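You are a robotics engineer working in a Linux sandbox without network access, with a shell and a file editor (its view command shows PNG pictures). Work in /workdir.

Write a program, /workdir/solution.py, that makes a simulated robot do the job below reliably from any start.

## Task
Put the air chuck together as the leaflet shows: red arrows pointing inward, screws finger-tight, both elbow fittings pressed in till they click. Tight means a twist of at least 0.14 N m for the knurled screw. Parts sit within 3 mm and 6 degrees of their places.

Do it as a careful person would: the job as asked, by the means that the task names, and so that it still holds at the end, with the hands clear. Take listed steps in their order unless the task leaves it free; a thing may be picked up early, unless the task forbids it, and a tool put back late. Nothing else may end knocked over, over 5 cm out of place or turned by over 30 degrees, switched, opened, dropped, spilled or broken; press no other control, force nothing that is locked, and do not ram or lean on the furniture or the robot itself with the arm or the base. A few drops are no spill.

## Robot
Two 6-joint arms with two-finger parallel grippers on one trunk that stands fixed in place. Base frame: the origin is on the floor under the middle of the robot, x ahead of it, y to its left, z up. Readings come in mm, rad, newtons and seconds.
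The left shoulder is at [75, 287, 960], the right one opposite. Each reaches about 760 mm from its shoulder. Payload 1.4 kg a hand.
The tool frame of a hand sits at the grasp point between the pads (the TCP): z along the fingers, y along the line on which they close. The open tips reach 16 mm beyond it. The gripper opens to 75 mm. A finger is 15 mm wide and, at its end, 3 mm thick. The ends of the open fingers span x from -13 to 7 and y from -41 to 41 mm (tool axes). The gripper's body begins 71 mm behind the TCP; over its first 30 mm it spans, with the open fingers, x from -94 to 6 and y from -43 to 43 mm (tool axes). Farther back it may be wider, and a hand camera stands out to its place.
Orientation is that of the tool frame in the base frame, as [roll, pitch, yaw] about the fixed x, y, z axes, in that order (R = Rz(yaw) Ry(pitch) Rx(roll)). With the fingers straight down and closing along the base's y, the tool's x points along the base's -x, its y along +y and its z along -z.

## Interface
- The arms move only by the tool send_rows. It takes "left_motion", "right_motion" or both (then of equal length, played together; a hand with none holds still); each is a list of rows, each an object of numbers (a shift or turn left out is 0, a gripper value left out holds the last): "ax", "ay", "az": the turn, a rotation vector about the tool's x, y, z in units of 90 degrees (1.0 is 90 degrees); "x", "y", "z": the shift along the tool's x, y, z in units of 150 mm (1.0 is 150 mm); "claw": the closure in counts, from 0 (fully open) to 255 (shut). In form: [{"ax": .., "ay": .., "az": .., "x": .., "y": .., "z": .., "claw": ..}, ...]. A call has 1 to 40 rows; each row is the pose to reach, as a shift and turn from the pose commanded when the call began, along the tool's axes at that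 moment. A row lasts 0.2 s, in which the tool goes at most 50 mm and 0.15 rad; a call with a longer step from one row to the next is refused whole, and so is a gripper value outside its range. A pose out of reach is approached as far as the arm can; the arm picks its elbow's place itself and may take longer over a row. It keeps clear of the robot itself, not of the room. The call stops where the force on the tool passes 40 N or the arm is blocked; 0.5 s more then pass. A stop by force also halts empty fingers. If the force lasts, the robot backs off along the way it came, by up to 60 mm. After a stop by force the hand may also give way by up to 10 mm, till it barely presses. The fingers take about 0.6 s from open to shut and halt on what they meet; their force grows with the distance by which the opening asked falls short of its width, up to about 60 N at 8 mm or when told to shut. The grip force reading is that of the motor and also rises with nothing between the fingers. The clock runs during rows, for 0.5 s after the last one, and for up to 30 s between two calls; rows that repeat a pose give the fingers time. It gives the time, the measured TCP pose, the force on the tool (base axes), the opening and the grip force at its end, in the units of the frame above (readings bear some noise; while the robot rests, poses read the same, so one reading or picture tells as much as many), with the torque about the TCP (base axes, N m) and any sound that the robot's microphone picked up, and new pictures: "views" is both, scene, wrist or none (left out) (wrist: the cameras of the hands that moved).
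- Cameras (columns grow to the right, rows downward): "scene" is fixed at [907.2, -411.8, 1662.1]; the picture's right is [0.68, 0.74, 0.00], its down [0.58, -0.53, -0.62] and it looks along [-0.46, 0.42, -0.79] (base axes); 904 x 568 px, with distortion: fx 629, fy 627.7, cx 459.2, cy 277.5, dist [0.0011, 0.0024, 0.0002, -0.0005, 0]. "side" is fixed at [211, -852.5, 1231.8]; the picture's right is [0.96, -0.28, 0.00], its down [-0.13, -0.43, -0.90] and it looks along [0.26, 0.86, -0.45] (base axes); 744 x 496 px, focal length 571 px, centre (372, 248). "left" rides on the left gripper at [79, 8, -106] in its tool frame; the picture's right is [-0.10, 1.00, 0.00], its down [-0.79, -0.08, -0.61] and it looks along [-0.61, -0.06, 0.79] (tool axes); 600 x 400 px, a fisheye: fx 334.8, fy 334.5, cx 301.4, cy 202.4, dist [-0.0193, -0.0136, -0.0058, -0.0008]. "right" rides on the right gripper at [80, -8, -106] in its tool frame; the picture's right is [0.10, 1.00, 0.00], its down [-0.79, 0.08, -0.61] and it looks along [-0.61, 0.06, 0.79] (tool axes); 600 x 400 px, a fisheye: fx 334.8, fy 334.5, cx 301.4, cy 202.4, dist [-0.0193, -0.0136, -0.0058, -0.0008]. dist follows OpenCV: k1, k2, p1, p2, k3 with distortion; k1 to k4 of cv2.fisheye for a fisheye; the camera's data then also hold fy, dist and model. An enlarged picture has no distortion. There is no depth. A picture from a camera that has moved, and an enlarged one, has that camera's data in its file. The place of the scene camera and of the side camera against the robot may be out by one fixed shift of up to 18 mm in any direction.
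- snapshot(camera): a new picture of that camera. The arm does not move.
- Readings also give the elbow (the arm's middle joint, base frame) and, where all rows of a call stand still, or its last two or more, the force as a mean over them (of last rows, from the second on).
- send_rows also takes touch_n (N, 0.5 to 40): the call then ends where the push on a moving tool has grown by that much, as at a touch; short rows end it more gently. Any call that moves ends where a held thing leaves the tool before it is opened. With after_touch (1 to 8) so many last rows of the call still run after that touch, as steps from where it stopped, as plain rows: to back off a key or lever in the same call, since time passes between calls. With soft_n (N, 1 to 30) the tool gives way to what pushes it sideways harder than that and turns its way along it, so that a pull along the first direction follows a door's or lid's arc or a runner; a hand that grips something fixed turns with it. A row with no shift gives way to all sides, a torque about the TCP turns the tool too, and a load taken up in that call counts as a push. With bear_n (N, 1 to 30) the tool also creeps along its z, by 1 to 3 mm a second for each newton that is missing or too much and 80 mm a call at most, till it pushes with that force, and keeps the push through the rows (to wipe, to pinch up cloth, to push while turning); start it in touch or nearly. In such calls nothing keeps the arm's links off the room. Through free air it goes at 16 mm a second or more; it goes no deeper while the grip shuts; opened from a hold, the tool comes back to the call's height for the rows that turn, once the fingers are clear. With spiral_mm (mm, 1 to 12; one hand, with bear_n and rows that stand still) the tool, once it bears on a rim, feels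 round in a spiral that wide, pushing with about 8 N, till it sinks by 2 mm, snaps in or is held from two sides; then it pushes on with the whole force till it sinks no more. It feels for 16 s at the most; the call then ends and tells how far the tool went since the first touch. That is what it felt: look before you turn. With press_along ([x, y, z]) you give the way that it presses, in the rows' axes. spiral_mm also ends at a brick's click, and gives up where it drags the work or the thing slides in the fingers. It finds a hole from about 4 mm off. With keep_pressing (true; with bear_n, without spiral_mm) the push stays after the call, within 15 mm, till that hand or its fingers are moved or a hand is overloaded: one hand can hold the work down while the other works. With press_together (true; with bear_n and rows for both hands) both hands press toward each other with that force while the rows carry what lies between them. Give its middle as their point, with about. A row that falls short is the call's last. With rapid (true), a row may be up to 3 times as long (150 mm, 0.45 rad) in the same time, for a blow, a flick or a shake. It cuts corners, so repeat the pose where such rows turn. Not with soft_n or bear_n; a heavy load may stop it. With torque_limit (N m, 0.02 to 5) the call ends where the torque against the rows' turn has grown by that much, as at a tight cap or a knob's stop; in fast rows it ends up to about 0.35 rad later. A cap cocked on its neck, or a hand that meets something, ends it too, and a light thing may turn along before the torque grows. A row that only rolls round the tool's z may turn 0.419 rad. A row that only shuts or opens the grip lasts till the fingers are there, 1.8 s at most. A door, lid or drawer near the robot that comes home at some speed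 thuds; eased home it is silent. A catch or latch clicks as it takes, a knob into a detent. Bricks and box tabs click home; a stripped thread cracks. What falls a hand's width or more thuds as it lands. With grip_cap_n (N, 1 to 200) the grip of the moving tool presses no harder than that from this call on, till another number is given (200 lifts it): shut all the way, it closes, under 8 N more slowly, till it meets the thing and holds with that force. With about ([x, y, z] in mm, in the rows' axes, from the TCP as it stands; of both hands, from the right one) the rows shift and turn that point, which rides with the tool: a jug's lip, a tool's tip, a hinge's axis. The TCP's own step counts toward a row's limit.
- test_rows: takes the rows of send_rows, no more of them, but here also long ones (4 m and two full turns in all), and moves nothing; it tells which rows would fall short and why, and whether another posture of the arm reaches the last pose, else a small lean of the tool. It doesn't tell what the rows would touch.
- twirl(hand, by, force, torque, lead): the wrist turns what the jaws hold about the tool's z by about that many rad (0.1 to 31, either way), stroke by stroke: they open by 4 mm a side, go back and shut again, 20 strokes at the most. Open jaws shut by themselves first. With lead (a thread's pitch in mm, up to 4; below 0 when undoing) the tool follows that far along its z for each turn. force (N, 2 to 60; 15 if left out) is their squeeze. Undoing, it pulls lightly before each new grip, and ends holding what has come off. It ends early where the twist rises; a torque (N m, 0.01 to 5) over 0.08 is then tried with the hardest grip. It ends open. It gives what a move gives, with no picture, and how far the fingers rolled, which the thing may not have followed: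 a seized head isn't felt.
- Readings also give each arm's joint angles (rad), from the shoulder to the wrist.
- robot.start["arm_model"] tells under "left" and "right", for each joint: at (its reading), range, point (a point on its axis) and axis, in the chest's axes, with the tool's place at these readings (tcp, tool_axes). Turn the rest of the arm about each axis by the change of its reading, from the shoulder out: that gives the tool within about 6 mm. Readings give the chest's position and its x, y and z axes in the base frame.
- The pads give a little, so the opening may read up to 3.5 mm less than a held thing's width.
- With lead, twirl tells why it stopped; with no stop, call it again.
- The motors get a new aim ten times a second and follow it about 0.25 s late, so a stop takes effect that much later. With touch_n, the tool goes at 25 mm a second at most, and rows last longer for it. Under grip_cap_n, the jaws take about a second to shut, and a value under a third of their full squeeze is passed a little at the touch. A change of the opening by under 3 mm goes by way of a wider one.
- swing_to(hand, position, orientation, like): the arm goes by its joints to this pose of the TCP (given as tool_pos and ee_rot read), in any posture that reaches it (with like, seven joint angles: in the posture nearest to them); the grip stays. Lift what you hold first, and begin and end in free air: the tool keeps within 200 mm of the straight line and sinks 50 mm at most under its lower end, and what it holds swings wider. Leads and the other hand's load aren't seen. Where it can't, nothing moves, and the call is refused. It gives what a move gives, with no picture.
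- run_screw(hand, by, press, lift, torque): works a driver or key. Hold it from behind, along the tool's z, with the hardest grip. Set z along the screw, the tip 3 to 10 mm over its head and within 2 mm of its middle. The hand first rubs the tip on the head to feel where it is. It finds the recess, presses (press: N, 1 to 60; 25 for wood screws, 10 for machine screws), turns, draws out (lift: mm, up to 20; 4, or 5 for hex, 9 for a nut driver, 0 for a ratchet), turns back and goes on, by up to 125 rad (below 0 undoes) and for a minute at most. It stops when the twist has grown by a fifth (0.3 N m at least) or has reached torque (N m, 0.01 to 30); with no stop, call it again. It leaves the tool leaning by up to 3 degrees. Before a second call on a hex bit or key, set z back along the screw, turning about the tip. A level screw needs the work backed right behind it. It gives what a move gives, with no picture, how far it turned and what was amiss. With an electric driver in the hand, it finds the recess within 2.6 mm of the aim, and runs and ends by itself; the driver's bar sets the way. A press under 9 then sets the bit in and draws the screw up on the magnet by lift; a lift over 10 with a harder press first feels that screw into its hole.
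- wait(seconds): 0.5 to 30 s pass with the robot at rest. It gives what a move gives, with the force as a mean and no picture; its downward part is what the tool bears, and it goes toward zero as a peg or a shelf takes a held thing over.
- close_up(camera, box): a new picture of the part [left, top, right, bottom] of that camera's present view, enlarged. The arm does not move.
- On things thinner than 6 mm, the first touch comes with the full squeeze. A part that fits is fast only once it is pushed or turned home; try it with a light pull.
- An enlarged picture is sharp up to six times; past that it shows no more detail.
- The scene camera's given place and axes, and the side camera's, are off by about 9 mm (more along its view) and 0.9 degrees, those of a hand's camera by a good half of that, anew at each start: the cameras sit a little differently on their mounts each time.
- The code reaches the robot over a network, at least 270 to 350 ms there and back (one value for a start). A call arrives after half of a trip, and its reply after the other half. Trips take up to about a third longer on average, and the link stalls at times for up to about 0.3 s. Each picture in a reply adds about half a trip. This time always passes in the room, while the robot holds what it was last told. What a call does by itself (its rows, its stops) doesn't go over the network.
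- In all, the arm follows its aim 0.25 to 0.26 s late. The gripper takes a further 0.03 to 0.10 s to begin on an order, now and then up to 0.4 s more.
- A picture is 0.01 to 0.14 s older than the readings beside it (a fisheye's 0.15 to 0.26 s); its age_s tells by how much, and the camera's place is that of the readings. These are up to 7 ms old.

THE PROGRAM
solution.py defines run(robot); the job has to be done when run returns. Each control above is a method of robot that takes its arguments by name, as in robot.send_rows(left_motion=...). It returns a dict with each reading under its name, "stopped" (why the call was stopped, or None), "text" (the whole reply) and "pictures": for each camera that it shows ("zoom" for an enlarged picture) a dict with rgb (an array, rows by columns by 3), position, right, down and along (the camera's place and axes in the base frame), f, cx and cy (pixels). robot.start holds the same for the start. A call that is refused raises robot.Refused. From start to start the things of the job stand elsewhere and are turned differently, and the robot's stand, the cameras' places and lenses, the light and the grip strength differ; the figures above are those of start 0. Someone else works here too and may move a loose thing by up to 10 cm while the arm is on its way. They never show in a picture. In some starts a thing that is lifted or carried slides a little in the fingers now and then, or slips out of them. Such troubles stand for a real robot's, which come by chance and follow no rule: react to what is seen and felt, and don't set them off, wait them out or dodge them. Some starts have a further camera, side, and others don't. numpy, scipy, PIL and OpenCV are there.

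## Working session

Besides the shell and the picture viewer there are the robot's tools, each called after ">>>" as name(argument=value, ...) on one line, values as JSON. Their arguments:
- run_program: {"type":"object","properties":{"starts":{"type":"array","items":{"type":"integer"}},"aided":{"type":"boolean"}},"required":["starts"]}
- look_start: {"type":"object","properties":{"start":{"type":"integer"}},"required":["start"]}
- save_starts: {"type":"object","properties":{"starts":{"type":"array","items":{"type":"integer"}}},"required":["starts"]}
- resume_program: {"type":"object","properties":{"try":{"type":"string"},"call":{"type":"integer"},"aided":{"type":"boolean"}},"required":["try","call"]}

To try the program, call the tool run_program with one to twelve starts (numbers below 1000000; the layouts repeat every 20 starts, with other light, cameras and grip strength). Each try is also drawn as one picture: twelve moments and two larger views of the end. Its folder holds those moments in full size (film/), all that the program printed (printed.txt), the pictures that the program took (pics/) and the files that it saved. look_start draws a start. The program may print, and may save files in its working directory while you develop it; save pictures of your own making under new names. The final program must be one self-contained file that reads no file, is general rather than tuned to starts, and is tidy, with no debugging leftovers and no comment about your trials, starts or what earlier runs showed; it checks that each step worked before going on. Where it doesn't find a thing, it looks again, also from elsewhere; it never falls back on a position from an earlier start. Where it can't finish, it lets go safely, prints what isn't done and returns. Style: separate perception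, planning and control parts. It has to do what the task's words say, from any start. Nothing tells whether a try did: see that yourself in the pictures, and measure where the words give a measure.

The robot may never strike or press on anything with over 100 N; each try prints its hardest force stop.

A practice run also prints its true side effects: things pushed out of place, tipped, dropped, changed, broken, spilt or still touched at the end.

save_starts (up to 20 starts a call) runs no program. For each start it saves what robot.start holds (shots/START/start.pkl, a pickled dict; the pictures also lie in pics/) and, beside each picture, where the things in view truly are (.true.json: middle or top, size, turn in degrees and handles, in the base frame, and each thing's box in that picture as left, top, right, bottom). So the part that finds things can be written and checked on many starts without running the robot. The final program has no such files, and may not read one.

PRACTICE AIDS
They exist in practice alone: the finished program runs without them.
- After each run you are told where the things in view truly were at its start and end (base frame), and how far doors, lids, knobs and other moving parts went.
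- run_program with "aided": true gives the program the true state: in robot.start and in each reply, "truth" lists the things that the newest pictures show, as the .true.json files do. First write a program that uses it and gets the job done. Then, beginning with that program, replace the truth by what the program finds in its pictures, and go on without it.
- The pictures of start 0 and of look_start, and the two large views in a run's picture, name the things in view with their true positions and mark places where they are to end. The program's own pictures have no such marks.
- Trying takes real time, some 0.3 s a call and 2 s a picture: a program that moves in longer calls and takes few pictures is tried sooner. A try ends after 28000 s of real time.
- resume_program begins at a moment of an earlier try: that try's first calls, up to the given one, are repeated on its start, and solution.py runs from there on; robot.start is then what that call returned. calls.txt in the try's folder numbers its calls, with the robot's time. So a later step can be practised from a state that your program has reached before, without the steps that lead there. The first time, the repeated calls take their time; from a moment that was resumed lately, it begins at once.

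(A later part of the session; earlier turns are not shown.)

View /workdir/dev/t.png

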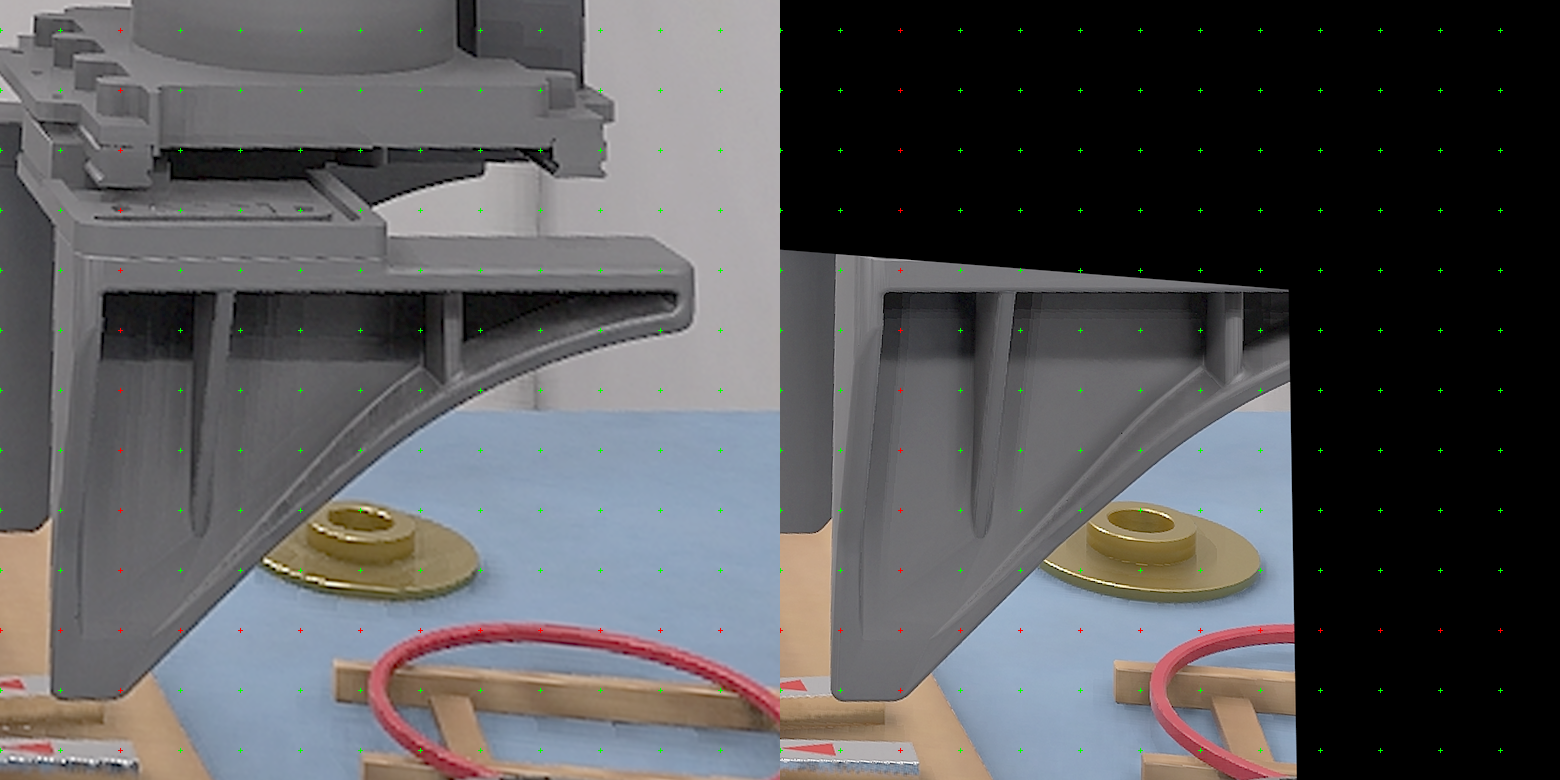

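```bash
cd /workdir && ls -la . src dev runs && cat src/a_base.py
```

```text
.:
total 44
drwxr-xr-x  8 agent agent 4096 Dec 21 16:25 .
drwxr-xr-x 22 root  root  4096 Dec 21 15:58 ..
drwxr-xr-x  2 agent agent 4096 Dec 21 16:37 dev
drwxr-xr-x  2 agent agent 4096 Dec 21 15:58 pics
drwxr-xr-x 11 agent agent 4096 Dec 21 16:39 runs
drwxr-xr-x 22 agent agent 4096 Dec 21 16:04 shots
-rw-r--r--  1 agent agent 5857 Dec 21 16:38 solution.py
drwxr-xr-x  2 agent agent 4096 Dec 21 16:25 src
drwxr-xr-x  3 agent agent 4096 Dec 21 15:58 start0

dev:
total 105832
drwxr-xr-x 2 agent agent      4096 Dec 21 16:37 .
drwxr-xr-x 8 agent agent      4096 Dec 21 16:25 ..
-rw-r--r-- 1 agent agent      5001 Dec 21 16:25 chuck0.py
-rw-r--r-- 1 agent agent       557 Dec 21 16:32 chuckd.pkl
-rw-r--r-- 1 agent agent 101778882 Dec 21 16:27 chuckviews.pkl
-rw-r--r-- 1 agent agent      1590 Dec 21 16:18 exp.py
-rw-r--r-- 1 agent agent      1273 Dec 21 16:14 kin.py
-rw-r--r-- 1 agent agent      1395 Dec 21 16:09 kin0.py
-rw-r--r-- 1 agent agent       684 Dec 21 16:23 ld.py
-rw-r--r-- 1 agent agent      1840 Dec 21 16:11 lib0.py
-rw-r--r-- 1 agent agent   2769192 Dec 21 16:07 m0.png
-rw-r--r-- 1 agent agent   2754952 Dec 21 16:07 m1.png
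-rw-r--r-- 1 agent agent      1004 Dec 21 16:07 mont.py
-rw-r--r-- 1 agent agent    103713 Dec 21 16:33 obs.pkl
-rw-r--r-- 1 agent agent      2272 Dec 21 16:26 parfit.py
-rw-r--r-- 1 agent agent      1233 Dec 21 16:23 rect.py
-rw-r--r-- 1 agent agent    864816 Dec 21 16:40 t.png
-rw-r--r-- 1 agent agent       437 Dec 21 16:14 t1.py
-rw-r--r-- 1 agent agent       648 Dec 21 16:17 t2.py
-rw-r--r-- 1 agent agent       748 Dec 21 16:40 t3.py
-rw-r--r-- 1 agent agent      1227 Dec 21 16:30 t4.py
-rw-r--r-- 1 agent agent       814 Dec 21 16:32 t5.py
-rw-r--r-- 1 agent agent      1676 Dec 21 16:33 t6.py
-rw-r--r-- 1 agent agent       930 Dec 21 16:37 t7.py
-rw-r--r-- 1 agent agent       877 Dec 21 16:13 tile.py

runs:
total 44
drwxr-xr-x 11 agent agent 4096 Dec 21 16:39 .
drwxr-xr-x  8 agent agent 4096 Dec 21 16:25 ..
drwxr-xr-x  4 agent agent 4096 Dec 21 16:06 002_start0
drwxr-xr-x  4 agent agent 4096 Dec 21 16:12 003_start0
drwxr-xr-x  4 agent agent 4096 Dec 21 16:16 004_start0
drwxr-xr-x  4 agent agent 4096 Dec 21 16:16 004_start1
drwxr-xr-x  4 agent agent 4096 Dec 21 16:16 004_start2
drwxr-xr-x  4 agent agent 4096 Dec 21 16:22 005_start0
drwxr-xr-x  4 agent agent 4096 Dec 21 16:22 005_start20
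drwxr-xr-x  4 agent agent 4096 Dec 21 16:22 005_start40
drwxr-xr-x  4 agent agent 4096 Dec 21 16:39 006_start0

src:
total 24
drwxr-xr-x 2 agent agent 4096 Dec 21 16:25 .
drwxr-xr-x 8 agent agent 4096 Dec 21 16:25 ..
-rw-r--r-- 1 agent agent 1870 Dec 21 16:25 a_base.py
-rw-r--r-- 1 agent agent 8656 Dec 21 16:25 c_track.py
import cv2
import numpy as np
from scipy.spatial.transform import Rotation

# ======================================================================================
# Geometry helpers. Lengths are in mm; a pose is a 4 x 4 matrix.
# ======================================================================================

UP = np.array([0.0, 0.0, 1.0])
DEG = np.pi / 180


def pose(p=(0, 0, 0), R=None):
    T = np.eye(4)
    T[:3, 3] = p
    if R is not None:
        T[:3, :3] = R
    return T


def rot(v):
    return cv2.Rodrigues(np.asarray(v, float))[0]


def rotvec(R):
    return Rotation.from_matrix(R[:3, :3]).as_rotvec()


def yawed(degrees):
    return rot(UP * degrees * DEG)


def flat(x, y, z, yaw=0.0):
    return pose((x, y, z), yawed(yaw))


def yaw_of(T):
    return np.arctan2(T[1, 0] - T[0, 1], T[0, 0] + T[1, 1]) / DEG


def tilt_of(T):
    return np.arccos(np.clip(T[2, 2], -1, 1)) / DEG


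def wrap(degrees, period=360.0):
    return (degrees + period / 2) % period - period / 2


def inv(T):
    return pose(-T[:3, :3].T @ T[:3, 3], T[:3, :3].T)


def apply(T, P):
    return np.asarray(P, float) @ T[:3, :3].T + T[:3, 3]


def twist(d):
    """The pose of a shift d[:3] and a turn d[3:]."""
    return pose(d[:3], rot(d[3:]))


def untwist(T):
    return np.r_[T[:3, 3], rotvec(T)]


def shifted(T, d):
    return pose(T[:3, 3] + d, T[:3, :3])


def turned(T, v, about):
    """T turned by the rotation vector v about a point, both in the base frame."""
    R = rot(v)
    return pose(about - R @ about, R) @ T


def norm(v):
    return float(np.linalg.norm(v))


def unit(v):
    return np.asarray(v, float) / max(norm(v), 1e-9)


def spread(shift, turn):
    """Information matrix of a pose with these standard deviations (mm, degrees)."""
    s = np.r_[np.broadcast_to(shift, 3), np.broadcast_to(turn, 3) * DEG]
    return np.diag(1 / s ** 2)
```

```bash
cd /workdir && cat src/c_track.py && cat dev/kin.py && cat dev/lib0.py
```

```text
# ======================================================================================
# Perception: fitting a shape's edges to a picture
# ======================================================================================


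class View:
    """A picture without distortion, the pose of its camera, and what may hide things in it."""

    def __init__(self, picture, camera, blockers=()):
        self.rgb = np.ascontiguousarray(picture['rgb'])
        self.f = float(picture['f'])
        self.centre = np.array([picture['cx'], picture['cy']], float) - 0.5
        self.size = np.array(self.rgb.shape[1::-1])
        self.camera = camera
        self.blockers = list(blockers)
        self.tone = np.sqrt(self.rgb.astype(np.float32) + 4) * 16
        self._slopes = {}

    def project(self, P):
        X = apply(inv(self.camera), P)
        return X[..., :2] / np.maximum(X[..., 2:], 1.0) * self.f + self.centre

    def ray(self, uv):
        xy = (np.asarray(uv, float) - self.centre) / self.f
        return np.concatenate([xy, np.ones_like(xy[..., :1])], -1) @ self.camera[:3, :3].T

    def on_level(self, uv, z):
        d = self.ray(uv)
        return self.camera[:3, 3] + d * (z - self.camera[2, 3]) / d[..., 2:]

    def contains(self, uv, margin=3):
        return np.all((uv > margin) & (uv < self.size - 1 - margin), axis=-1)

    def slopes(self, blur):
        """Colour gradients along columns and rows, as one six-channel picture."""
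        if blur not in self._slopes:
            soft = cv2.GaussianBlur(self.tone, (0, 0), blur)
            self._slopes[blur] = [cv2.Sobel(soft, cv2.CV_32F, *o, ksize=3) / 8 for o in ((1, 0), (0, 1))]
        return self._slopes[blur]


def sample(image, uv):
    uv = np.asarray(uv, np.float32)
    return cv2.remap(image, uv[..., 0], uv[..., 1], cv2.INTER_LINEAR, borderMode=cv2.BORDER_REPLICATE)


RAY_STEPS = np.r_[0.6, 1.0, 1.5, 2.2, np.arange(3, 30, 1.3), np.arange(30, 150, 2.5)]


def in_sight(view, P, solids):
    """Which points the camera sees; solids are (shape, pose) pairs."""
    eye = view.camera[:3, 3]
    seen = view.contains(view.project(P))
    for shape, T in solids:
        index = np.flatnonzero(seen)
        start = apply(inv(T), P[index])
        way = apply(inv(T), eye) - start
        way /= np.linalg.norm(way, axis=1, keepdims=True)
        along = -np.einsum('ij,ij->i', start - shape.middle, way)
        closest = start - shape.middle + way * np.maximum(along, 0)[:, None]
        near = np.linalg.norm(closest, axis=1) < shape.radius
        if near.any():
            Q = start[near, None] + way[near, None] * RAY_STEPS[:, None]
            seen[index[near][shape.inside(Q[..., 0], Q[..., 1], Q[..., 2]).any(1)]] = False
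    return seen


def visible_edges(view, shape, T, others=()):
    P, D, W = shape.edges(apply(inv(T), view.camera[:3, 3]))
    seen = in_sight(view, apply(T, P), [(shape, T), *view.blockers, *others])
    return P[seen], D[seen], W[seen]


def project_edges(view, T, P, D):
    """Pixels and picture normals of edge points, and how a twist of T moves them along those."""
    M = inv(view.camera) @ T
    X, tangent = apply(M, P), D @ M[:3, :3].T
    depth = np.maximum(X[:, 2:], 1.0)
    xy = X[:, :2] / depth
    t = tangent[:, :2] - xy * tangent[:, 2:]
    n = np.c_[-t[:, 1], t[:, 0]] / np.maximum(np.linalg.norm(t, axis=1, keepdims=True), 1e-6)
    g = (np.c_[n, -np.sum(n * xy, 1)] * view.f / depth) @ M[:3, :3]
    return xy * view.f + view.centre, n, np.c_[g, np.cross(P, g)]


def edge_peaks(view, uv, n, reach, blur):
    """Along each normal: the offsets of gradient peaks and their weights, from 0 to 1."""
    offsets = np.arange(-reach - 1, reach + 1.01, 0.5)
    t = np.c_[-n[:, 1], n[:, 0]]
    gx, gy = view.slopes(blur)
    across = along = 0
    for side in (-1.5, 0, 1.5):
        at = (uv + t * side)[:, None] + n[:, None] * offsets[:, None]
        a, b = sample(gx, at), sample(gy, at)
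        across = across + a * n[:, None, :1] + b * n[:, None, 1:]
        along = along + a * t[:, None, :1] + b * t[:, None, 1:]
    s, c = np.linalg.norm(across, axis=2) / 5.2, np.linalg.norm(along, axis=2) / 5.2
    left, mid, right = s[:, :-2], s[:, 1:-1], s[:, 2:]
    peak = (mid > left) & (mid >= right)
    fine = 0.25 * (left - right) / np.minimum(left - 2 * mid + right, -1e-6)
    strength = mid ** 2 / (mid ** 2 + (1.6 / blur) ** 2)
    straight = np.exp(-(c[:, 1:-1] / (mid + 0.3)) ** 2 / 0.3)
    return offsets[1:-1] + np.where(peak, fine, 0), np.where(peak, strength * straight, 0)


def match(offsets, weights, moved, width):
    """Mean offset of the peaks near each edge point, and how sure that is."""
    d = offsets - moved[:, None]
    w = weights * np.exp(-0.5 * (d / width) ** 2)
    total = w.sum(1)
    return (w * d).sum(1) / np.maximum(total, 1e-9), total / (total + 0.25)


class Fit:
    """A fitted pose, its information matrix, and the share of the visible edges that were found."""

    def __init__(self, T, info, share, count):
        self.T, self.info, self.share, self.count = T, info, share, count


def fit_shape(views, shape, T0, prior, reach=2.5, others=(), start=None):
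    """Refines the pose T0 (prior: its information matrix); edges may lie reach mm off."""
    views = views if isinstance(views, list) else [views]
    T = (T0 if start is None else start).copy()
    scales = [v.f / norm(v.camera[:3, 3] - apply(T, shape.middle)) for v in views]
    info, share, count = np.zeros((6, 6)), 0.0, 0
    widths = np.geomspace(reach / 2, 0.12, int(np.ceil(np.log(reach / 0.24) / np.log(1.7))) + 1)
    for stage, width_mm in enumerate(widths):
        if stage in (0, 2):
            edges = [visible_edges(v, shape, T, others) for v in views]
        terms = []
        for view, scale, (P, D, W) in zip(views, scales, edges):
            if len(P) < 6:
                continue
            width = max(width_mm * scale, 0.7)
            uv, n, J = project_edges(view, T, P, D)
            blur = 0.7 if width < 3 else 1.4
            terms.append((J, W, width, *edge_peaks(view, uv, n, int(2.5 * width + 2), blur)))
        if not terms:
            break
        d, off = np.zeros(6), untwist(inv(T0) @ T)
        for _ in range(6):
            info, pull, found = np.zeros((6, 6)), np.zeros(6), []
            for J, W, width, offsets, weights in terms:
                error, sure = match(offsets, weights, J @ d, width)
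                w = W * sure / (1.0 + 0.5 * width) ** 2
                info += J.T @ (J * w[:, None])
                pull += J.T @ (w * error)
                found.append(sure)
            d += np.linalg.solve(info + prior, pull - prior @ (off + d))
        T = T @ twist(d)
        found = np.concatenate(found)
        share, count = float(found.mean() / 0.75), len(found)
    return Fit(T, info, share, count)


def search_shape(view, shape, T0, span, yaws=(0,), step=2.0, others=(), keep=3):
    """The best-matching poses among level shifts of T0 by up to span mm and turns by yaws."""
    scale = view.f / norm(view.camera[:3, 3] - apply(T0, shape.middle))
    gx, gy = view.slopes(1.4)
    maps = []
    for k in range(8):
        c, s = np.cos(k * np.pi / 8), np.sin(k * np.pi / 8)
        a, b = np.linalg.norm(gx * c + gy * s, axis=2), np.linalg.norm(gy * c - gx * s, axis=2)
        m = a ** 2 / (a ** 2 + 4.0) * np.exp(-(b / (a + 0.3)) ** 2 / 0.3)
        size = int(step * scale * 0.3) * 2 + 1
        m = cv2.GaussianBlur(cv2.dilate(m, np.ones((size, size))), (0, 0), max(step * scale * 0.25, 0.6))
        maps.append(np.pad((m - 0.7 * cv2.blur(m, (4 * size + 15,) * 2))[1:-1, 1:-1], 1))
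    maps = np.array(maps)
    g = np.arange(-span, span + step / 2, step)
    shifts = np.stack([*np.meshgrid(g, g), np.zeros((len(g), len(g)))], -1).reshape(-1, 3)
    found = []
    for yaw in yaws:
        T = turned(T0, UP * yaw * DEG, T0[:3, 3])
        P, D, _ = visible_edges(view, shape, T, others)
        if len(P) < 6:
            continue
        P, D = (a[np.linspace(0, len(a) - 1, min(len(a), 200)).astype(int)] for a in (P, D))
        n = project_edges(view, T, P, D)[1]
        bins = np.round(np.arctan2(n[:, 1], n[:, 0]) / np.pi * 8).astype(int) % 8
        uv = np.clip(np.round(view.project(apply(T, P) + shifts[:, None])), 0, view.size - 1).astype(int)
        score = maps[bins, uv[..., 1], uv[..., 0]].mean(1)
        found += [(score[i], shifted(T, shifts[i])) for i in np.argsort(-score)[:12]]
    best = []
    for _, T in sorted(found, key=lambda f: -f[0]):
        if all(norm(T[:3, 3] - B[:3, 3]) > 1.5 * step or abs(wrap(yaw_of(T) - yaw_of(B))) > 7 for B in best):
            best.append(T)
    return best[:keep]

def rotv(v): return Rot.from_rotvec(v).as_matrix()
def Ry(a):
    c,s=np.cos(a),np.sin(a);return np.array([[c,0,s],[0,1,0],[-s,0,c]])
class Kin:
    def __init__(s,side):
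        g=s.g=1. if side=='left' else -1.
        s.P=np.array([[60,300*g,920],[80,300*g,960],[80,300*g,1224],[20,300*g,1469],[20,300*g,1543],[20,300*g,1543.]])
        s.A=np.array([[0,0,-g],[0,1,0],[0,1,0],[0,1,0],[-g,0,0],[0,1,0.]])
        s.M=pose([64,133.7*g,1543],np.array([[1,0,0],[0,0,-g],[0,g,0.]]))
    def frames(s,q):
        T=np.eye(4);P=[];A=[]
        for p,a,x in zip(s.P,s.A,q):
            P.append(T[:3,:3]@p+T[:3,3]);A.append(T[:3,:3]@a)
            R=rotv(a*x);T=T@pose(p-R@p,R)
        return T@s.M,np.array(P),np.array(A)
    def fk(s,q): return s.frames(q)[0]
    def jac(s,q):
        T,P,A=s.frames(q);return T,np.vstack([np.cross(A,T[:3,3]-P).T,A.T])
    def ik(s,T,q):
        q=np.array(q,float)
        for _ in range(60):
            F,J=s.jac(q);e=np.r_[T[:3,3]-F[:3,3],Rot.from_matrix(T[:3,:3]@F[:3,:3].T).as_rotvec()*200]
            J[3:]*=200
            if np.abs(e).max()<1e-4:break
            d=np.linalg.solve(J.T@J+np.eye(6)*1e-1,J.T@e);q+=d*min(1,0.3/np.abs(d).max())
        return q
def q6(r,side): return np.array(r[side+'_joint angles'])[[0,1,3,4,5,6]]
import numpy as np, pickle, time
from scipy.spatial.transform import Rotation as Rot
np.set_printoptions(precision=2,suppress=True,linewidth=200)
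def pose(p,R):
    T=np.eye(4);T[:3,:3]=R;T[:3,3]=p;return T
def toolR(heading,tilt):
    return Rot.from_euler('z',heading,degrees=True).as_matrix()@Rot.from_euler('y',-tilt,degrees=True).as_matrix()@np.diag([-1.,1,-1])
class Arm:
    def __init__(s,robot,side,log):
        s.robot=robot;s.side=side;s.log=log;s.take(robot.start);s.cmd=s.T.copy()
    def take(s,r):
        s.r=r
        s.T=pose(r[s.side+'_tool_pos'],Rot.from_euler('xyz',r[s.side+'_ee_rot']).as_matrix())
    def row(s,T,claw=None):
        D=np.linalg.inv(s.cmd)@T
        v=Rot.from_matrix(D[:3,:3]).as_rotvec()/(np.pi/2);p=D[:3,3]/150
        r=dict(x=p[0],y=p[1],z=p[2],ax=v[0],ay=v[1],az=v[2]);r={k:float(x) for k,x in r.items()}
        if claw is not None:r['claw']=claw
        return r
    def go(s,T,claw=None,step=30,hold=1,tag='',**kw):
        d=T[:3,3]-s.cmd[:3,3];v=Rot.from_matrix(s.cmd[:3,:3].T@T[:3,:3]).as_rotvec()
        n=int(max(1,np.ceil(np.linalg.norm(d)/step),np.ceil(np.linalg.norm(v)/0.12)))
        rows=[s.row(pose(s.cmd[:3,3]+d*k/n,s.cmd[:3,:3]@Rot.from_rotvec(v*k/n).as_matrix()),claw) for k in range(1,n+1)]
        rows+=rows[-1:]*hold
        r=s.robot.send_rows(**{s.side+'_motion':rows},**kw);s.take(r);s.cmd=T.copy()
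        e=s.T[:3,3]-T[:3,3];er=np.degrees(Rot.from_matrix(s.T[:3,:3]@T[:3,:3].T).as_rotvec())
        print(tag,s.side,'t',r['t'],'cmd',T[:3,3],'err',e,er,'F',r[s.side+'_force'],'w',r[s.side+'_grip_width'],r['stopped'])
        s.log.append(dict(tag=tag,side=s.side,cmd=T.copy(),r=r));return r
    def zoom(s,box,cam=None,tag=''):
        r=s.robot.close_up(camera=cam or s.side,box=box);s.log.append(dict(tag=tag,side=s.side,zoom=cam or s.side,box=box,r=r));return r
```

```bash
cd /workdir && cat dev/chuck0.py && cat dev/exp.py && cat dev/t6.py && cat dev/ld.py dev/tile.py dev/rect.py dev/parfit.py
```

```text
from ld import *
exec(open('src/a_base.py').read());exec(open('src/c_track.py').read())
class Shape:
    def __init__(s,middle,radius):
        s.middle,s.radius=np.array(middle,float),radius;s.P,s.D,s.W,s.cols=[],[],[],[]
    def add(s,P,D,w): s.P.append(P);s.D.append(np.broadcast_to(D,P.shape));s.W.append(np.full(len(P),w))
    def circle(s,r,z,at=(0,0),n=16,keep=None,w=1.):
        a=(np.arange(n)+.5)*2*np.pi/n;c,sn=np.cos(a),np.sin(a)
        if keep is not None: k=keep(c,sn);c,sn=c[k],sn[k]
        s.add(np.c_[at[0]+r*c,at[1]+r*sn,c*0+z],np.c_[-sn,c,c*0],w)
    def line(s,a,b,n=6,w=1.):
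        a,b=np.array(a,float),np.array(b,float);s.add(a+(b-a)*((np.arange(n)+1)/(n+1))[:,None],unit(b-a),w)
    def column(s,r,z0,z1,at=(0,0),n=4): s.cols.append((r,z0,z1,np.array(at,float),n))
    def edges(s,eye):
        P,D,W=list(s.P),list(s.D),list(s.W)
        for r,z0,z1,at,n in s.cols:
            v=eye[:2]-at;a=np.arctan2(v[1],v[0]);b=np.arccos(min(r/max(norm(v),1e-6),1))
            for g in (a-b,a+b):
                P.append(np.c_[np.tile(at+r*np.array([np.cos(g),np.sin(g)]),(n,1)),np.linspace(z0,z1,n+2)[1:-1]]);D.append(np.tile(UP,(n,1)));W.append(np.ones(n))
        return np.vstack(P),np.vstack(D),np.concatenate(W)
class Finger(Shape):
    def __init__(s,w): Shape.__init__(s,(-30,0,-30),130);s.w=w
    def inside(s,x,y,z):
        u=np.abs(y)-s.w/2;b=20-z
        return (b>0)&(z>-110)&(x<10)&(x>-16-b*0.9)&(u>-4)&(u<7+b*.4)|((z<-66)&(z>-110)&(x<10)&(x>-94)&(np.abs(y)<60))
CH=dict(rb=51.,rbc=52.,cb=1.,rt=71.,rto=72.,ct=1.,zs=-7.,rs=77.,rso=78.,cs=1.,zf=-42.,h=43.13,rh=5.,rhc=6.,ch=1.,dx=64.5,dr=3.,dz=7.,dt=1.7,dc=1.3,nw=8.4,ne=69.5,nz=-12.,
 pr=27.5,prr=8.3,prc=9.,pc=.7,px0=-140.,px1=95.,py=95.,pz=-48.,mx0=-132.,mx1=-80.,my=45.,mz=-30.,ox=-107.,oy=25.,orr=4.,orc=5.,bx0=-126.,bx1=81.,by=81.,bz=-44.,br=6.5)
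class Chuck(Shape):
    def __init__(s,d):
        Shape.__init__(s,(-20,0,-25),165);s.d=d;globals().update({'_'+k:v for k,v in d.items()})
        k=lambda c,sn:np.abs(c)>0.2
        s.circle(_rb,-_cb,n=90,keep=k);s.circle(_rbc,0,n=90,keep=k);s.circle(_rt,0,n=110);s.circle(_rto,-_ct,n=110)
        s.circle(_rs,_zs,n=110);s.circle(_rso,_zs-_cs,n=110);s.column(_rso,_pz,_zs-_cs,n=10)
        for a in(1,-1):
            for b in(1,-1):
                s.circle(_rhc,0,(a*_h,b*_h));s.circle(_rh,-_ch,(a*_h,b*_h))
                s.line((a*_nw,b*52,0),(a*_nw,b*_ne,0));s.line((a*_nw,b*52,_nz),(a*_nw,b*_ne,_nz));s.line((a*_nw,b*_ne,0),(a*_nw,b*_ne,_nz),4)
                s.line((a*_nw,b*np.sqrt(_rb**2-_nw**2),-1),(a*_nw,b*np.sqrt(_rb**2-_nw**2),_nz),4)
                s.circle(_br,_bz,(_bx0 if a<0 else _bx1,b*_by),n=12)
            s.line((-_nw,a*_ne,0),(_nw,a*_ne,0));s.line((-_nw,a*_ne,_nz),(_nw,a*_ne,_nz))
            s.column(_dr,0,_dz-_dc,(a*_dx,0));s.circle(_dt,_dz,(a*_dx,0),n=8)
            s.circle(_orc,_mz,(_ox,a*_oy));s.circle(_orr,_mz-1,(_ox,a*_oy))
            s.line((_px0+8,a*_py,_pz),(_px1-8,a*_py,_pz),30);s.line((_mx0+4,a*_my,_mz),(_mx1-4,a*_my,_mz),14)
        for x in(_px0,_px1): s.line((x,-_py+8,_pz),(x,_py-8,_pz),30)
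        for x in(_mx0,_mx1): s.line((x,-_my+4,_mz),(x,_my-4,_mz),20)
        for a in(0,120,240):
            at=_pr*np.array([np.cos(a*DEG),np.sin(a*DEG)]);s.circle(_prc,_zf,at,20);s.circle(_prr,_zf-_pc,at,20)
    def inside(s,x,y,z):
        d=type('D',(),s.d);r=np.hypot(x,y);e=.25;ax,ay=np.abs(x),np.abs(y)
        body=(z<-e)&(r<np.where(z<d.zs-e,d.rso-e-np.maximum(z-d.zs+d.cs,0),d.rto-e-np.maximum(z+d.ct,0)))&((r>d.rb+e+np.maximum(z+d.cb,0))|(z<d.zf-1.2))
        body&=~((ax<d.nw+e)&(ay<d.ne+e)&(z>d.nz-e))&(np.hypot(ax-d.h,ay-d.h)>d.rh+e+np.maximum(z+d.ch,0))
        man=(x>d.mx0+1)&(x<d.mx1-1)&(ay<d.my-1)&(z<d.mz-e)&(np.hypot(x-d.ox,ay-d.oy)>d.orr+e+np.maximum(z-d.mz+1,0))
        return body|man|((np.hypot(ax-d.dx,y)<d.dr-e)&(z<d.dz-d.dc))
def campose(p): return pose(p['position'],Rotation.from_matrix(np.array([p['right'],p['down'],p['along']]).T).as_matrix())
def mkview(v): return View(v['pic'],campose(v['pic']),[(Finger(v['w']),v['T'])])
def draw(view,items,s=1):
    im=cv2.resize(np.clip((view.rgb/255.)**.7*255,0,255).astype('u1'),None,fx=s,fy=s,interpolation=cv2.INTER_CUBIC)
    for (shape,T),col in zip(items,[(0,255,0),(255,0,255),(0,255,255),(255,255,0)]*5):
        P,D,W=visible_edges(view,shape,T,[i for i in items if i[0] is not shape])
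        for u in view.project(apply(T,P)):
            u=(u+.5)*s-.5;cv2.circle(im,(int(u[0]*16),int(u[1]*16)),10,col,-1,cv2.LINE_AA,4)
    return im
if __name__=='__main__':
    log,V=load('005_start0');V=[v for v in V if v['tag']=='chuck'];ims=[]
    S=Chuck(CH)
    for v in V[:3]+V[15:18]:
        w=mkview(v);t=time.time();T0=flat(552,25,800)
        c=search_shape(w,S,T0,30,(-4,0,4),2.5);t1=time.time()
        fs=[fit_shape(w,S,T,spread(15,4),6) for T in c];f=max(fs,key=lambda f:f.share)
        print(t1-t,time.time()-t1,[round(f.share,2) for f in fs],f.T[:3,3],rotvec(f.T)/DEG);ims.append(draw(w,[(S,f.T)]))
    tile(ims,'dev/t.png',3)
import cv2, builtins
_txt=open('log.txt','w')
def print(*a): builtins.print(*a,file=_txt,flush=True)
def fish(pic,P):
    C=np.array([pic['right'],pic['down'],pic['along']]);X=(np.atleast_2d(P)-pic['position'])@C.T
    r=np.hypot(X[:,0],X[:,1]);th=np.arctan2(r,X[:,2]);k=pic['dist']
    d=th*(1+k[0]*th**2+k[1]*th**4+k[2]*th**6+k[3]*th**8)/np.maximum(r,1e-9)
    return np.c_[pic['cx']+pic['f']*X[:,0]*d,pic['cy']+pic['fy']*X[:,1]*d]
def campic(robot,A):
    p=dict(robot.start['pictures'][A.side]);s=robot.start
    T0=pose(s[A.side+'_tool_pos'],Rot.from_euler('xyz',s[A.side+'_ee_rot']).as_matrix());D=A.T@np.linalg.inv(T0)
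    p['position']=D[:3,:3]@p['position']+D[:3,3]
    for k in('right','down','along'):p[k]=D[:3,:3]@p[k]
    return p
def look(robot,A,P,tag,m=12):
    uv=fish(campic(robot,A),P);lo=uv.min(0)-m;hi=uv.max(0)+m
    box=[int(max(lo[0],60)),int(max(lo[1],0)),int(min(hi[0],540)),int(min(hi[1],400))]
    if box[2]-box[0]>20 and box[3]-box[1]>20: return A.zoom(box,tag=tag)
def ball(c,r,h=(0,)):
    a=np.arange(12)*np.pi/6;return np.vstack([np.c_[c[0]+r*np.cos(a),c[1]+r*np.sin(a),np.full(12,c[2]+z)] for z in h])
def reach(side,T):
    K=Kin(side);q=K.ik(T,[0.3,0.6,1.3,0.7,1.57,0])
    ok=np.abs(K.fk(q)-T).max()<.1 and q[2]>0.45 and q[1]<1.9 and abs(q[3])<1.42 and 0.2<q[4]<2.9 and abs(q[5])<1.9
    return ok,q
def dump(log):
    for e in log:
        e['r']=dict(e['r']);e['r']['pictures']={k:dict(p,rgb=cv2.imencode('.png',np.ascontiguousarray(p['rgb']))[1].tobytes()) for k,p in (e['r'].get('pictures') or {}).items()}
    pickle.dump(log,open('log.pkl','wb'))
from chuck0 import *
from scipy.optimize import least_squares
O=pickle.load(open('dev/obs.pkl','rb'))
def grav(K,q):
    T,P,A=K.frames(q);pts=[(1,(P[1]+P[2])/2,1.2),(2,(P[2]+P[3])/2,1.0),(3,P[3]*.5+P[4]*.5,.5),(4,P[4],.4),(5,apply(T,[-44,0,-90]),.7)]
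    return np.array([sum(A[j]@np.cross(p-P[j],[0,0,-9.81e-3*m]) for k,p,m in pts if k>=j) for j in range(6)])
for o in O:
    K=Kin(o['side']);o['q']=K.ik(o['T'],o['q']);o['e']=K.ik(o['cmd'],o['q'])-o['q'];o['g']=grav(K,o['q']);o['mount']=inv(o['T'])@o['cam']
print(np.array([o['g'] for o in O[:15]]).T)
for run in sorted({o['run'] for o in O}):
  for model in ('off','grav','grav+e','grav+e+gain'):
    obs=[o for o in O if o['run']==run]
    def res(x,raw=False):
        C=flat(*x[:4]);R=[]
        for o in obs:
            y=x[4:].reshape(2,30)[int(o['side']=='right')]
            dq=y[:6]*1e-3
            if 'grav' in model:dq=dq+y[12:18]*1e-3*o['g']
            if '+e' in model:dq=dq+y[18:24]*1e-3*np.tanh(o['e']/.005)
            if 'gain' in model:dq=dq+y[24:30]*1e-3*(o['q']-[0,1,1,.7,1.57,0])
            T=Kin(o['side']).fk(o['q']+dq);M=o['mount']@twist(y[6:12]*[1,1,1,1e-3,1e-3,1e-3])
            Tm=C@inv(o['fit'])@o['cam']@inv(M)
            R.append(np.r_[Tm[:3,3]-T[:3,3],rotvec(Tm@inv(T))/DEG])
        R=np.array(R)
        if raw:return R
        return np.r_[(R/[.5,.5,.5,.2,.2,.2]).ravel(),x[4:]/np.tile([40]*6+[3]*3+[8]*3+[10]*6+[5]*6+[10]*6,2),(x[2]-800)/3]
    x=np.r_[570,6,800,0,np.zeros(60)];s=least_squares(res,x,max_nfev=6);R=res(s.x,True)
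    print(run,model,'chuck',s.x[:4],'rms',R.std(0),'max',np.abs(R).max(0))
    if model in('grav+e',): print(np.round(s.x[4:].reshape(2,30)[:,:24],1))
import sys; sys.path.insert(0,'/workdir/dev')
exec(open('/workdir/dev/lib0.py').read());exec(open('/workdir/dev/kin.py').read())
import cv2
from tile import tile
def load(run):
    log=pickle.load(open(f'/workdir/runs/{run}/log.pkl','rb'));V=[];last=None
    for e in log:
        for k,p in e['r']['pictures'].items(): p['rgb']=cv2.imdecode(np.frombuffer(p['rgb'],np.uint8),-1)
        if 'cmd' in e: last=e
        if 'zoom' in e:
            s=e['side'];r=last['r'];T=pose(r[s+'_tool_pos'],Rot.from_euler('xyz',r[s+'_ee_rot']).as_matrix())
            V.append(dict(tag=e['tag'],side=s,pic=e['r']['pictures']['zoom'],T=T,cmd=last['cmd'],r=r,w=r[s+'_grip_width']))
    return log,V
import sys
from PIL import Image, ImageDraw
def tile(files,out,cols=2,w=None):
    ims=[Image.open(f).convert('RGB') if isinstance(f,str) else Image.fromarray(f) for f in files]
    if w: ims=[i.resize((w,int(i.height*w/i.width)),Image.LANCZOS) for i in ims]
    W=max(i.width for i in ims);rows=[ims[i:i+cols] for i in range(0,len(ims),cols)]
    H=[max(i.height for i in r) for r in rows]
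    o=Image.new('RGB',(W*min(cols,len(ims)),sum(H)));y=0;k=0
    for r,h in zip(rows,H):
        for c,i in enumerate(r):
            o.paste(i,(c*W,y))
            if isinstance(files[k],str): ImageDraw.Draw(o).text((c*W+3,y+3),files[k].split('/')[-1],fill=(255,255,0))
            k+=1
        y+=h
    o.save(out)
if __name__=='__main__':
    d=sys.argv[1];cols=int(sys.argv[2]);w=int(sys.argv[3])
    tile([f'{d}/{f}.png' for f in sys.argv[4:]],'/workdir/dev/t.png',cols,w or None)
from ld import *
import json
def proj(j,P):
    C=np.array([j['right'],j['down'],j['along']]);X=(P-np.array(j['position']))@C.T
    return X[...,:2]/X[...,2:]*j['f']+[j['cx'],j['cy']]
def rect(j,im,c,half,s,yaw=0,gain=1):
    g=(np.arange(int(2*half*s))+.5)/s-half;X,Y=np.meshgrid(g,-g)
    cs,sn=np.cos(np.radians(yaw)),np.sin(np.radians(yaw))
    uv=proj(j,np.dstack([c[0]+X*cs-Y*sn,c[1]+X*sn+Y*cs,X*0+c[2]])).astype('f4')
    o=cv2.remap(im,uv[...,0],uv[...,1],cv2.INTER_CUBIC);o=np.clip((o/255.)**0.6*255*gain,0,255).astype('u1')
    for k in range(-int(half//10)*10,int(half)+1,10):
        p=int((k+half)*s)
        for q in range(-int(half//10)*10,int(half)+1,10): cv2.drawMarker(o,(p,int((half-q)*s)),(0,255,0) if k*q else (255,0,0),cv2.MARKER_CROSS,5)
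    return o
def ld(n):
    return json.load(open(f'runs/002_start0/pics/{n}_zoom.json')),cv2.imread(f'runs/002_start0/pics/{n}_zoom.png')[...,::-1].copy()
if __name__=='__main__':
    a=rect(*ld('008'),(559.6,18.9,803.3),80,5)
    j,im=ld('011')
    d=np.array(j['along'])+np.array(j['right'])*(423-j['cx'])/j['f']+np.array(j['down'])*(275-j['cy'])/j['f'];c=j['position']+d*(767-j['position'][2])/d[2];print(c)
    b=rect(j,im,c,80,5,-11,1.3)
    tile([a,b],'dev/t.png')
from chuck0 import *
def parfit(Cls,d,free,views,Ts,widths,prior=None,others=None,sig=2.0):
    """joint fit of dimensions; poses are eliminated"""
    d=dict(d)
    for wmm in widths:
        S=Cls(d);H=np.eye(len(free))/sig**2;g=np.zeros(len(free));sh=[]
        Ss=[Cls({**d,k:d[k]+.01}) for k in free]
        for i,w in enumerate(views):
            o=others[i] if others else ()
            f=fit_shape(w,S,Ts[i],spread(5,2) if prior is None else prior,max(wmm*2,.5),o);Ts[i]=T=f.T;sh.append(f.share)
            eye=apply(inv(T),w.camera[:3,3]);P,D,W=S.edges(eye);k=in_sight(w,apply(T,P),[(S,T),*w.blockers,*o])
            uv,n,J=project_edges(w,T,P[k],D[k]);B=np.array([np.sum(J[:,:3]*(s.edges(eye)[0]-P)[k],1)/.01 for s in Ss]).T
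            width=max(wmm*w.f/norm(eye-S.middle),.7)
            e,sure=match(*edge_peaks(w,uv,n,int(2.5*width+2),.7),np.zeros(len(uv)),width);wt=sure*W[k]
            A=np.c_[J,B];M=A.T@(A*wt[:,None]);b=A.T@(wt*e);Mi=np.linalg.inv(M[:6,:6]+(spread(5,2) if prior is None else prior))
            H+=M[6:,6:]-M[6:,:6]@Mi@M[:6,6:];g+=b[6:]-M[6:,:6]@Mi@b[:6]
        x=np.linalg.solve(H,g)*1.3
        for k,v in zip(free,x): d[k]=round(float(d[k]+v),3)
        print(wmm,'share',np.mean(sh).round(3),'max step',np.abs(x).max().round(2),free[np.abs(x).argmax()],flush=True)
    return d
if __name__=='__main__':
    V=[];d=dict(CH,py=102.,by=90.,bx0=-128,bx1=84.,px1=96.,rso=77.5,rs=76.5,mx0=-133,my=46,ox=-108)
    S=Chuck(d);Ts=[];W=[]
    for run in('005_start0','005_start20','005_start40'):
        last={}
        for v in load(run)[1]:
            if v['tag']!='chuck':continue
            w=mkview(v);f=None
            if v['side'] in last:
                c=search_shape(w,S,last[v['side']],24,(0,),3,keep=2);f=max([fit_shape(w,S,T,spread(15,4),6) for T in c],key=lambda f:f.share)
            if f is None or f.share<.5:
                c=search_shape(w,S,flat(565,10,800),60,(-6,-2,2,6),4);f=max([fit_shape(w,S,T,spread(15,4),8) for T in c],key=lambda f:f.share)
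            print(round(f.share,2),end=' ',flush=True)
            if f.share>.5: last[v['side']]=flat(*f.T[:3,3],yaw_of(f.T));v['run']=run;V.append(v);W.append(w);Ts.append(f.T)
            w._slopes={}
    pickle.dump((V,Ts),open('dev/chuckviews.pkl','wb'))
```

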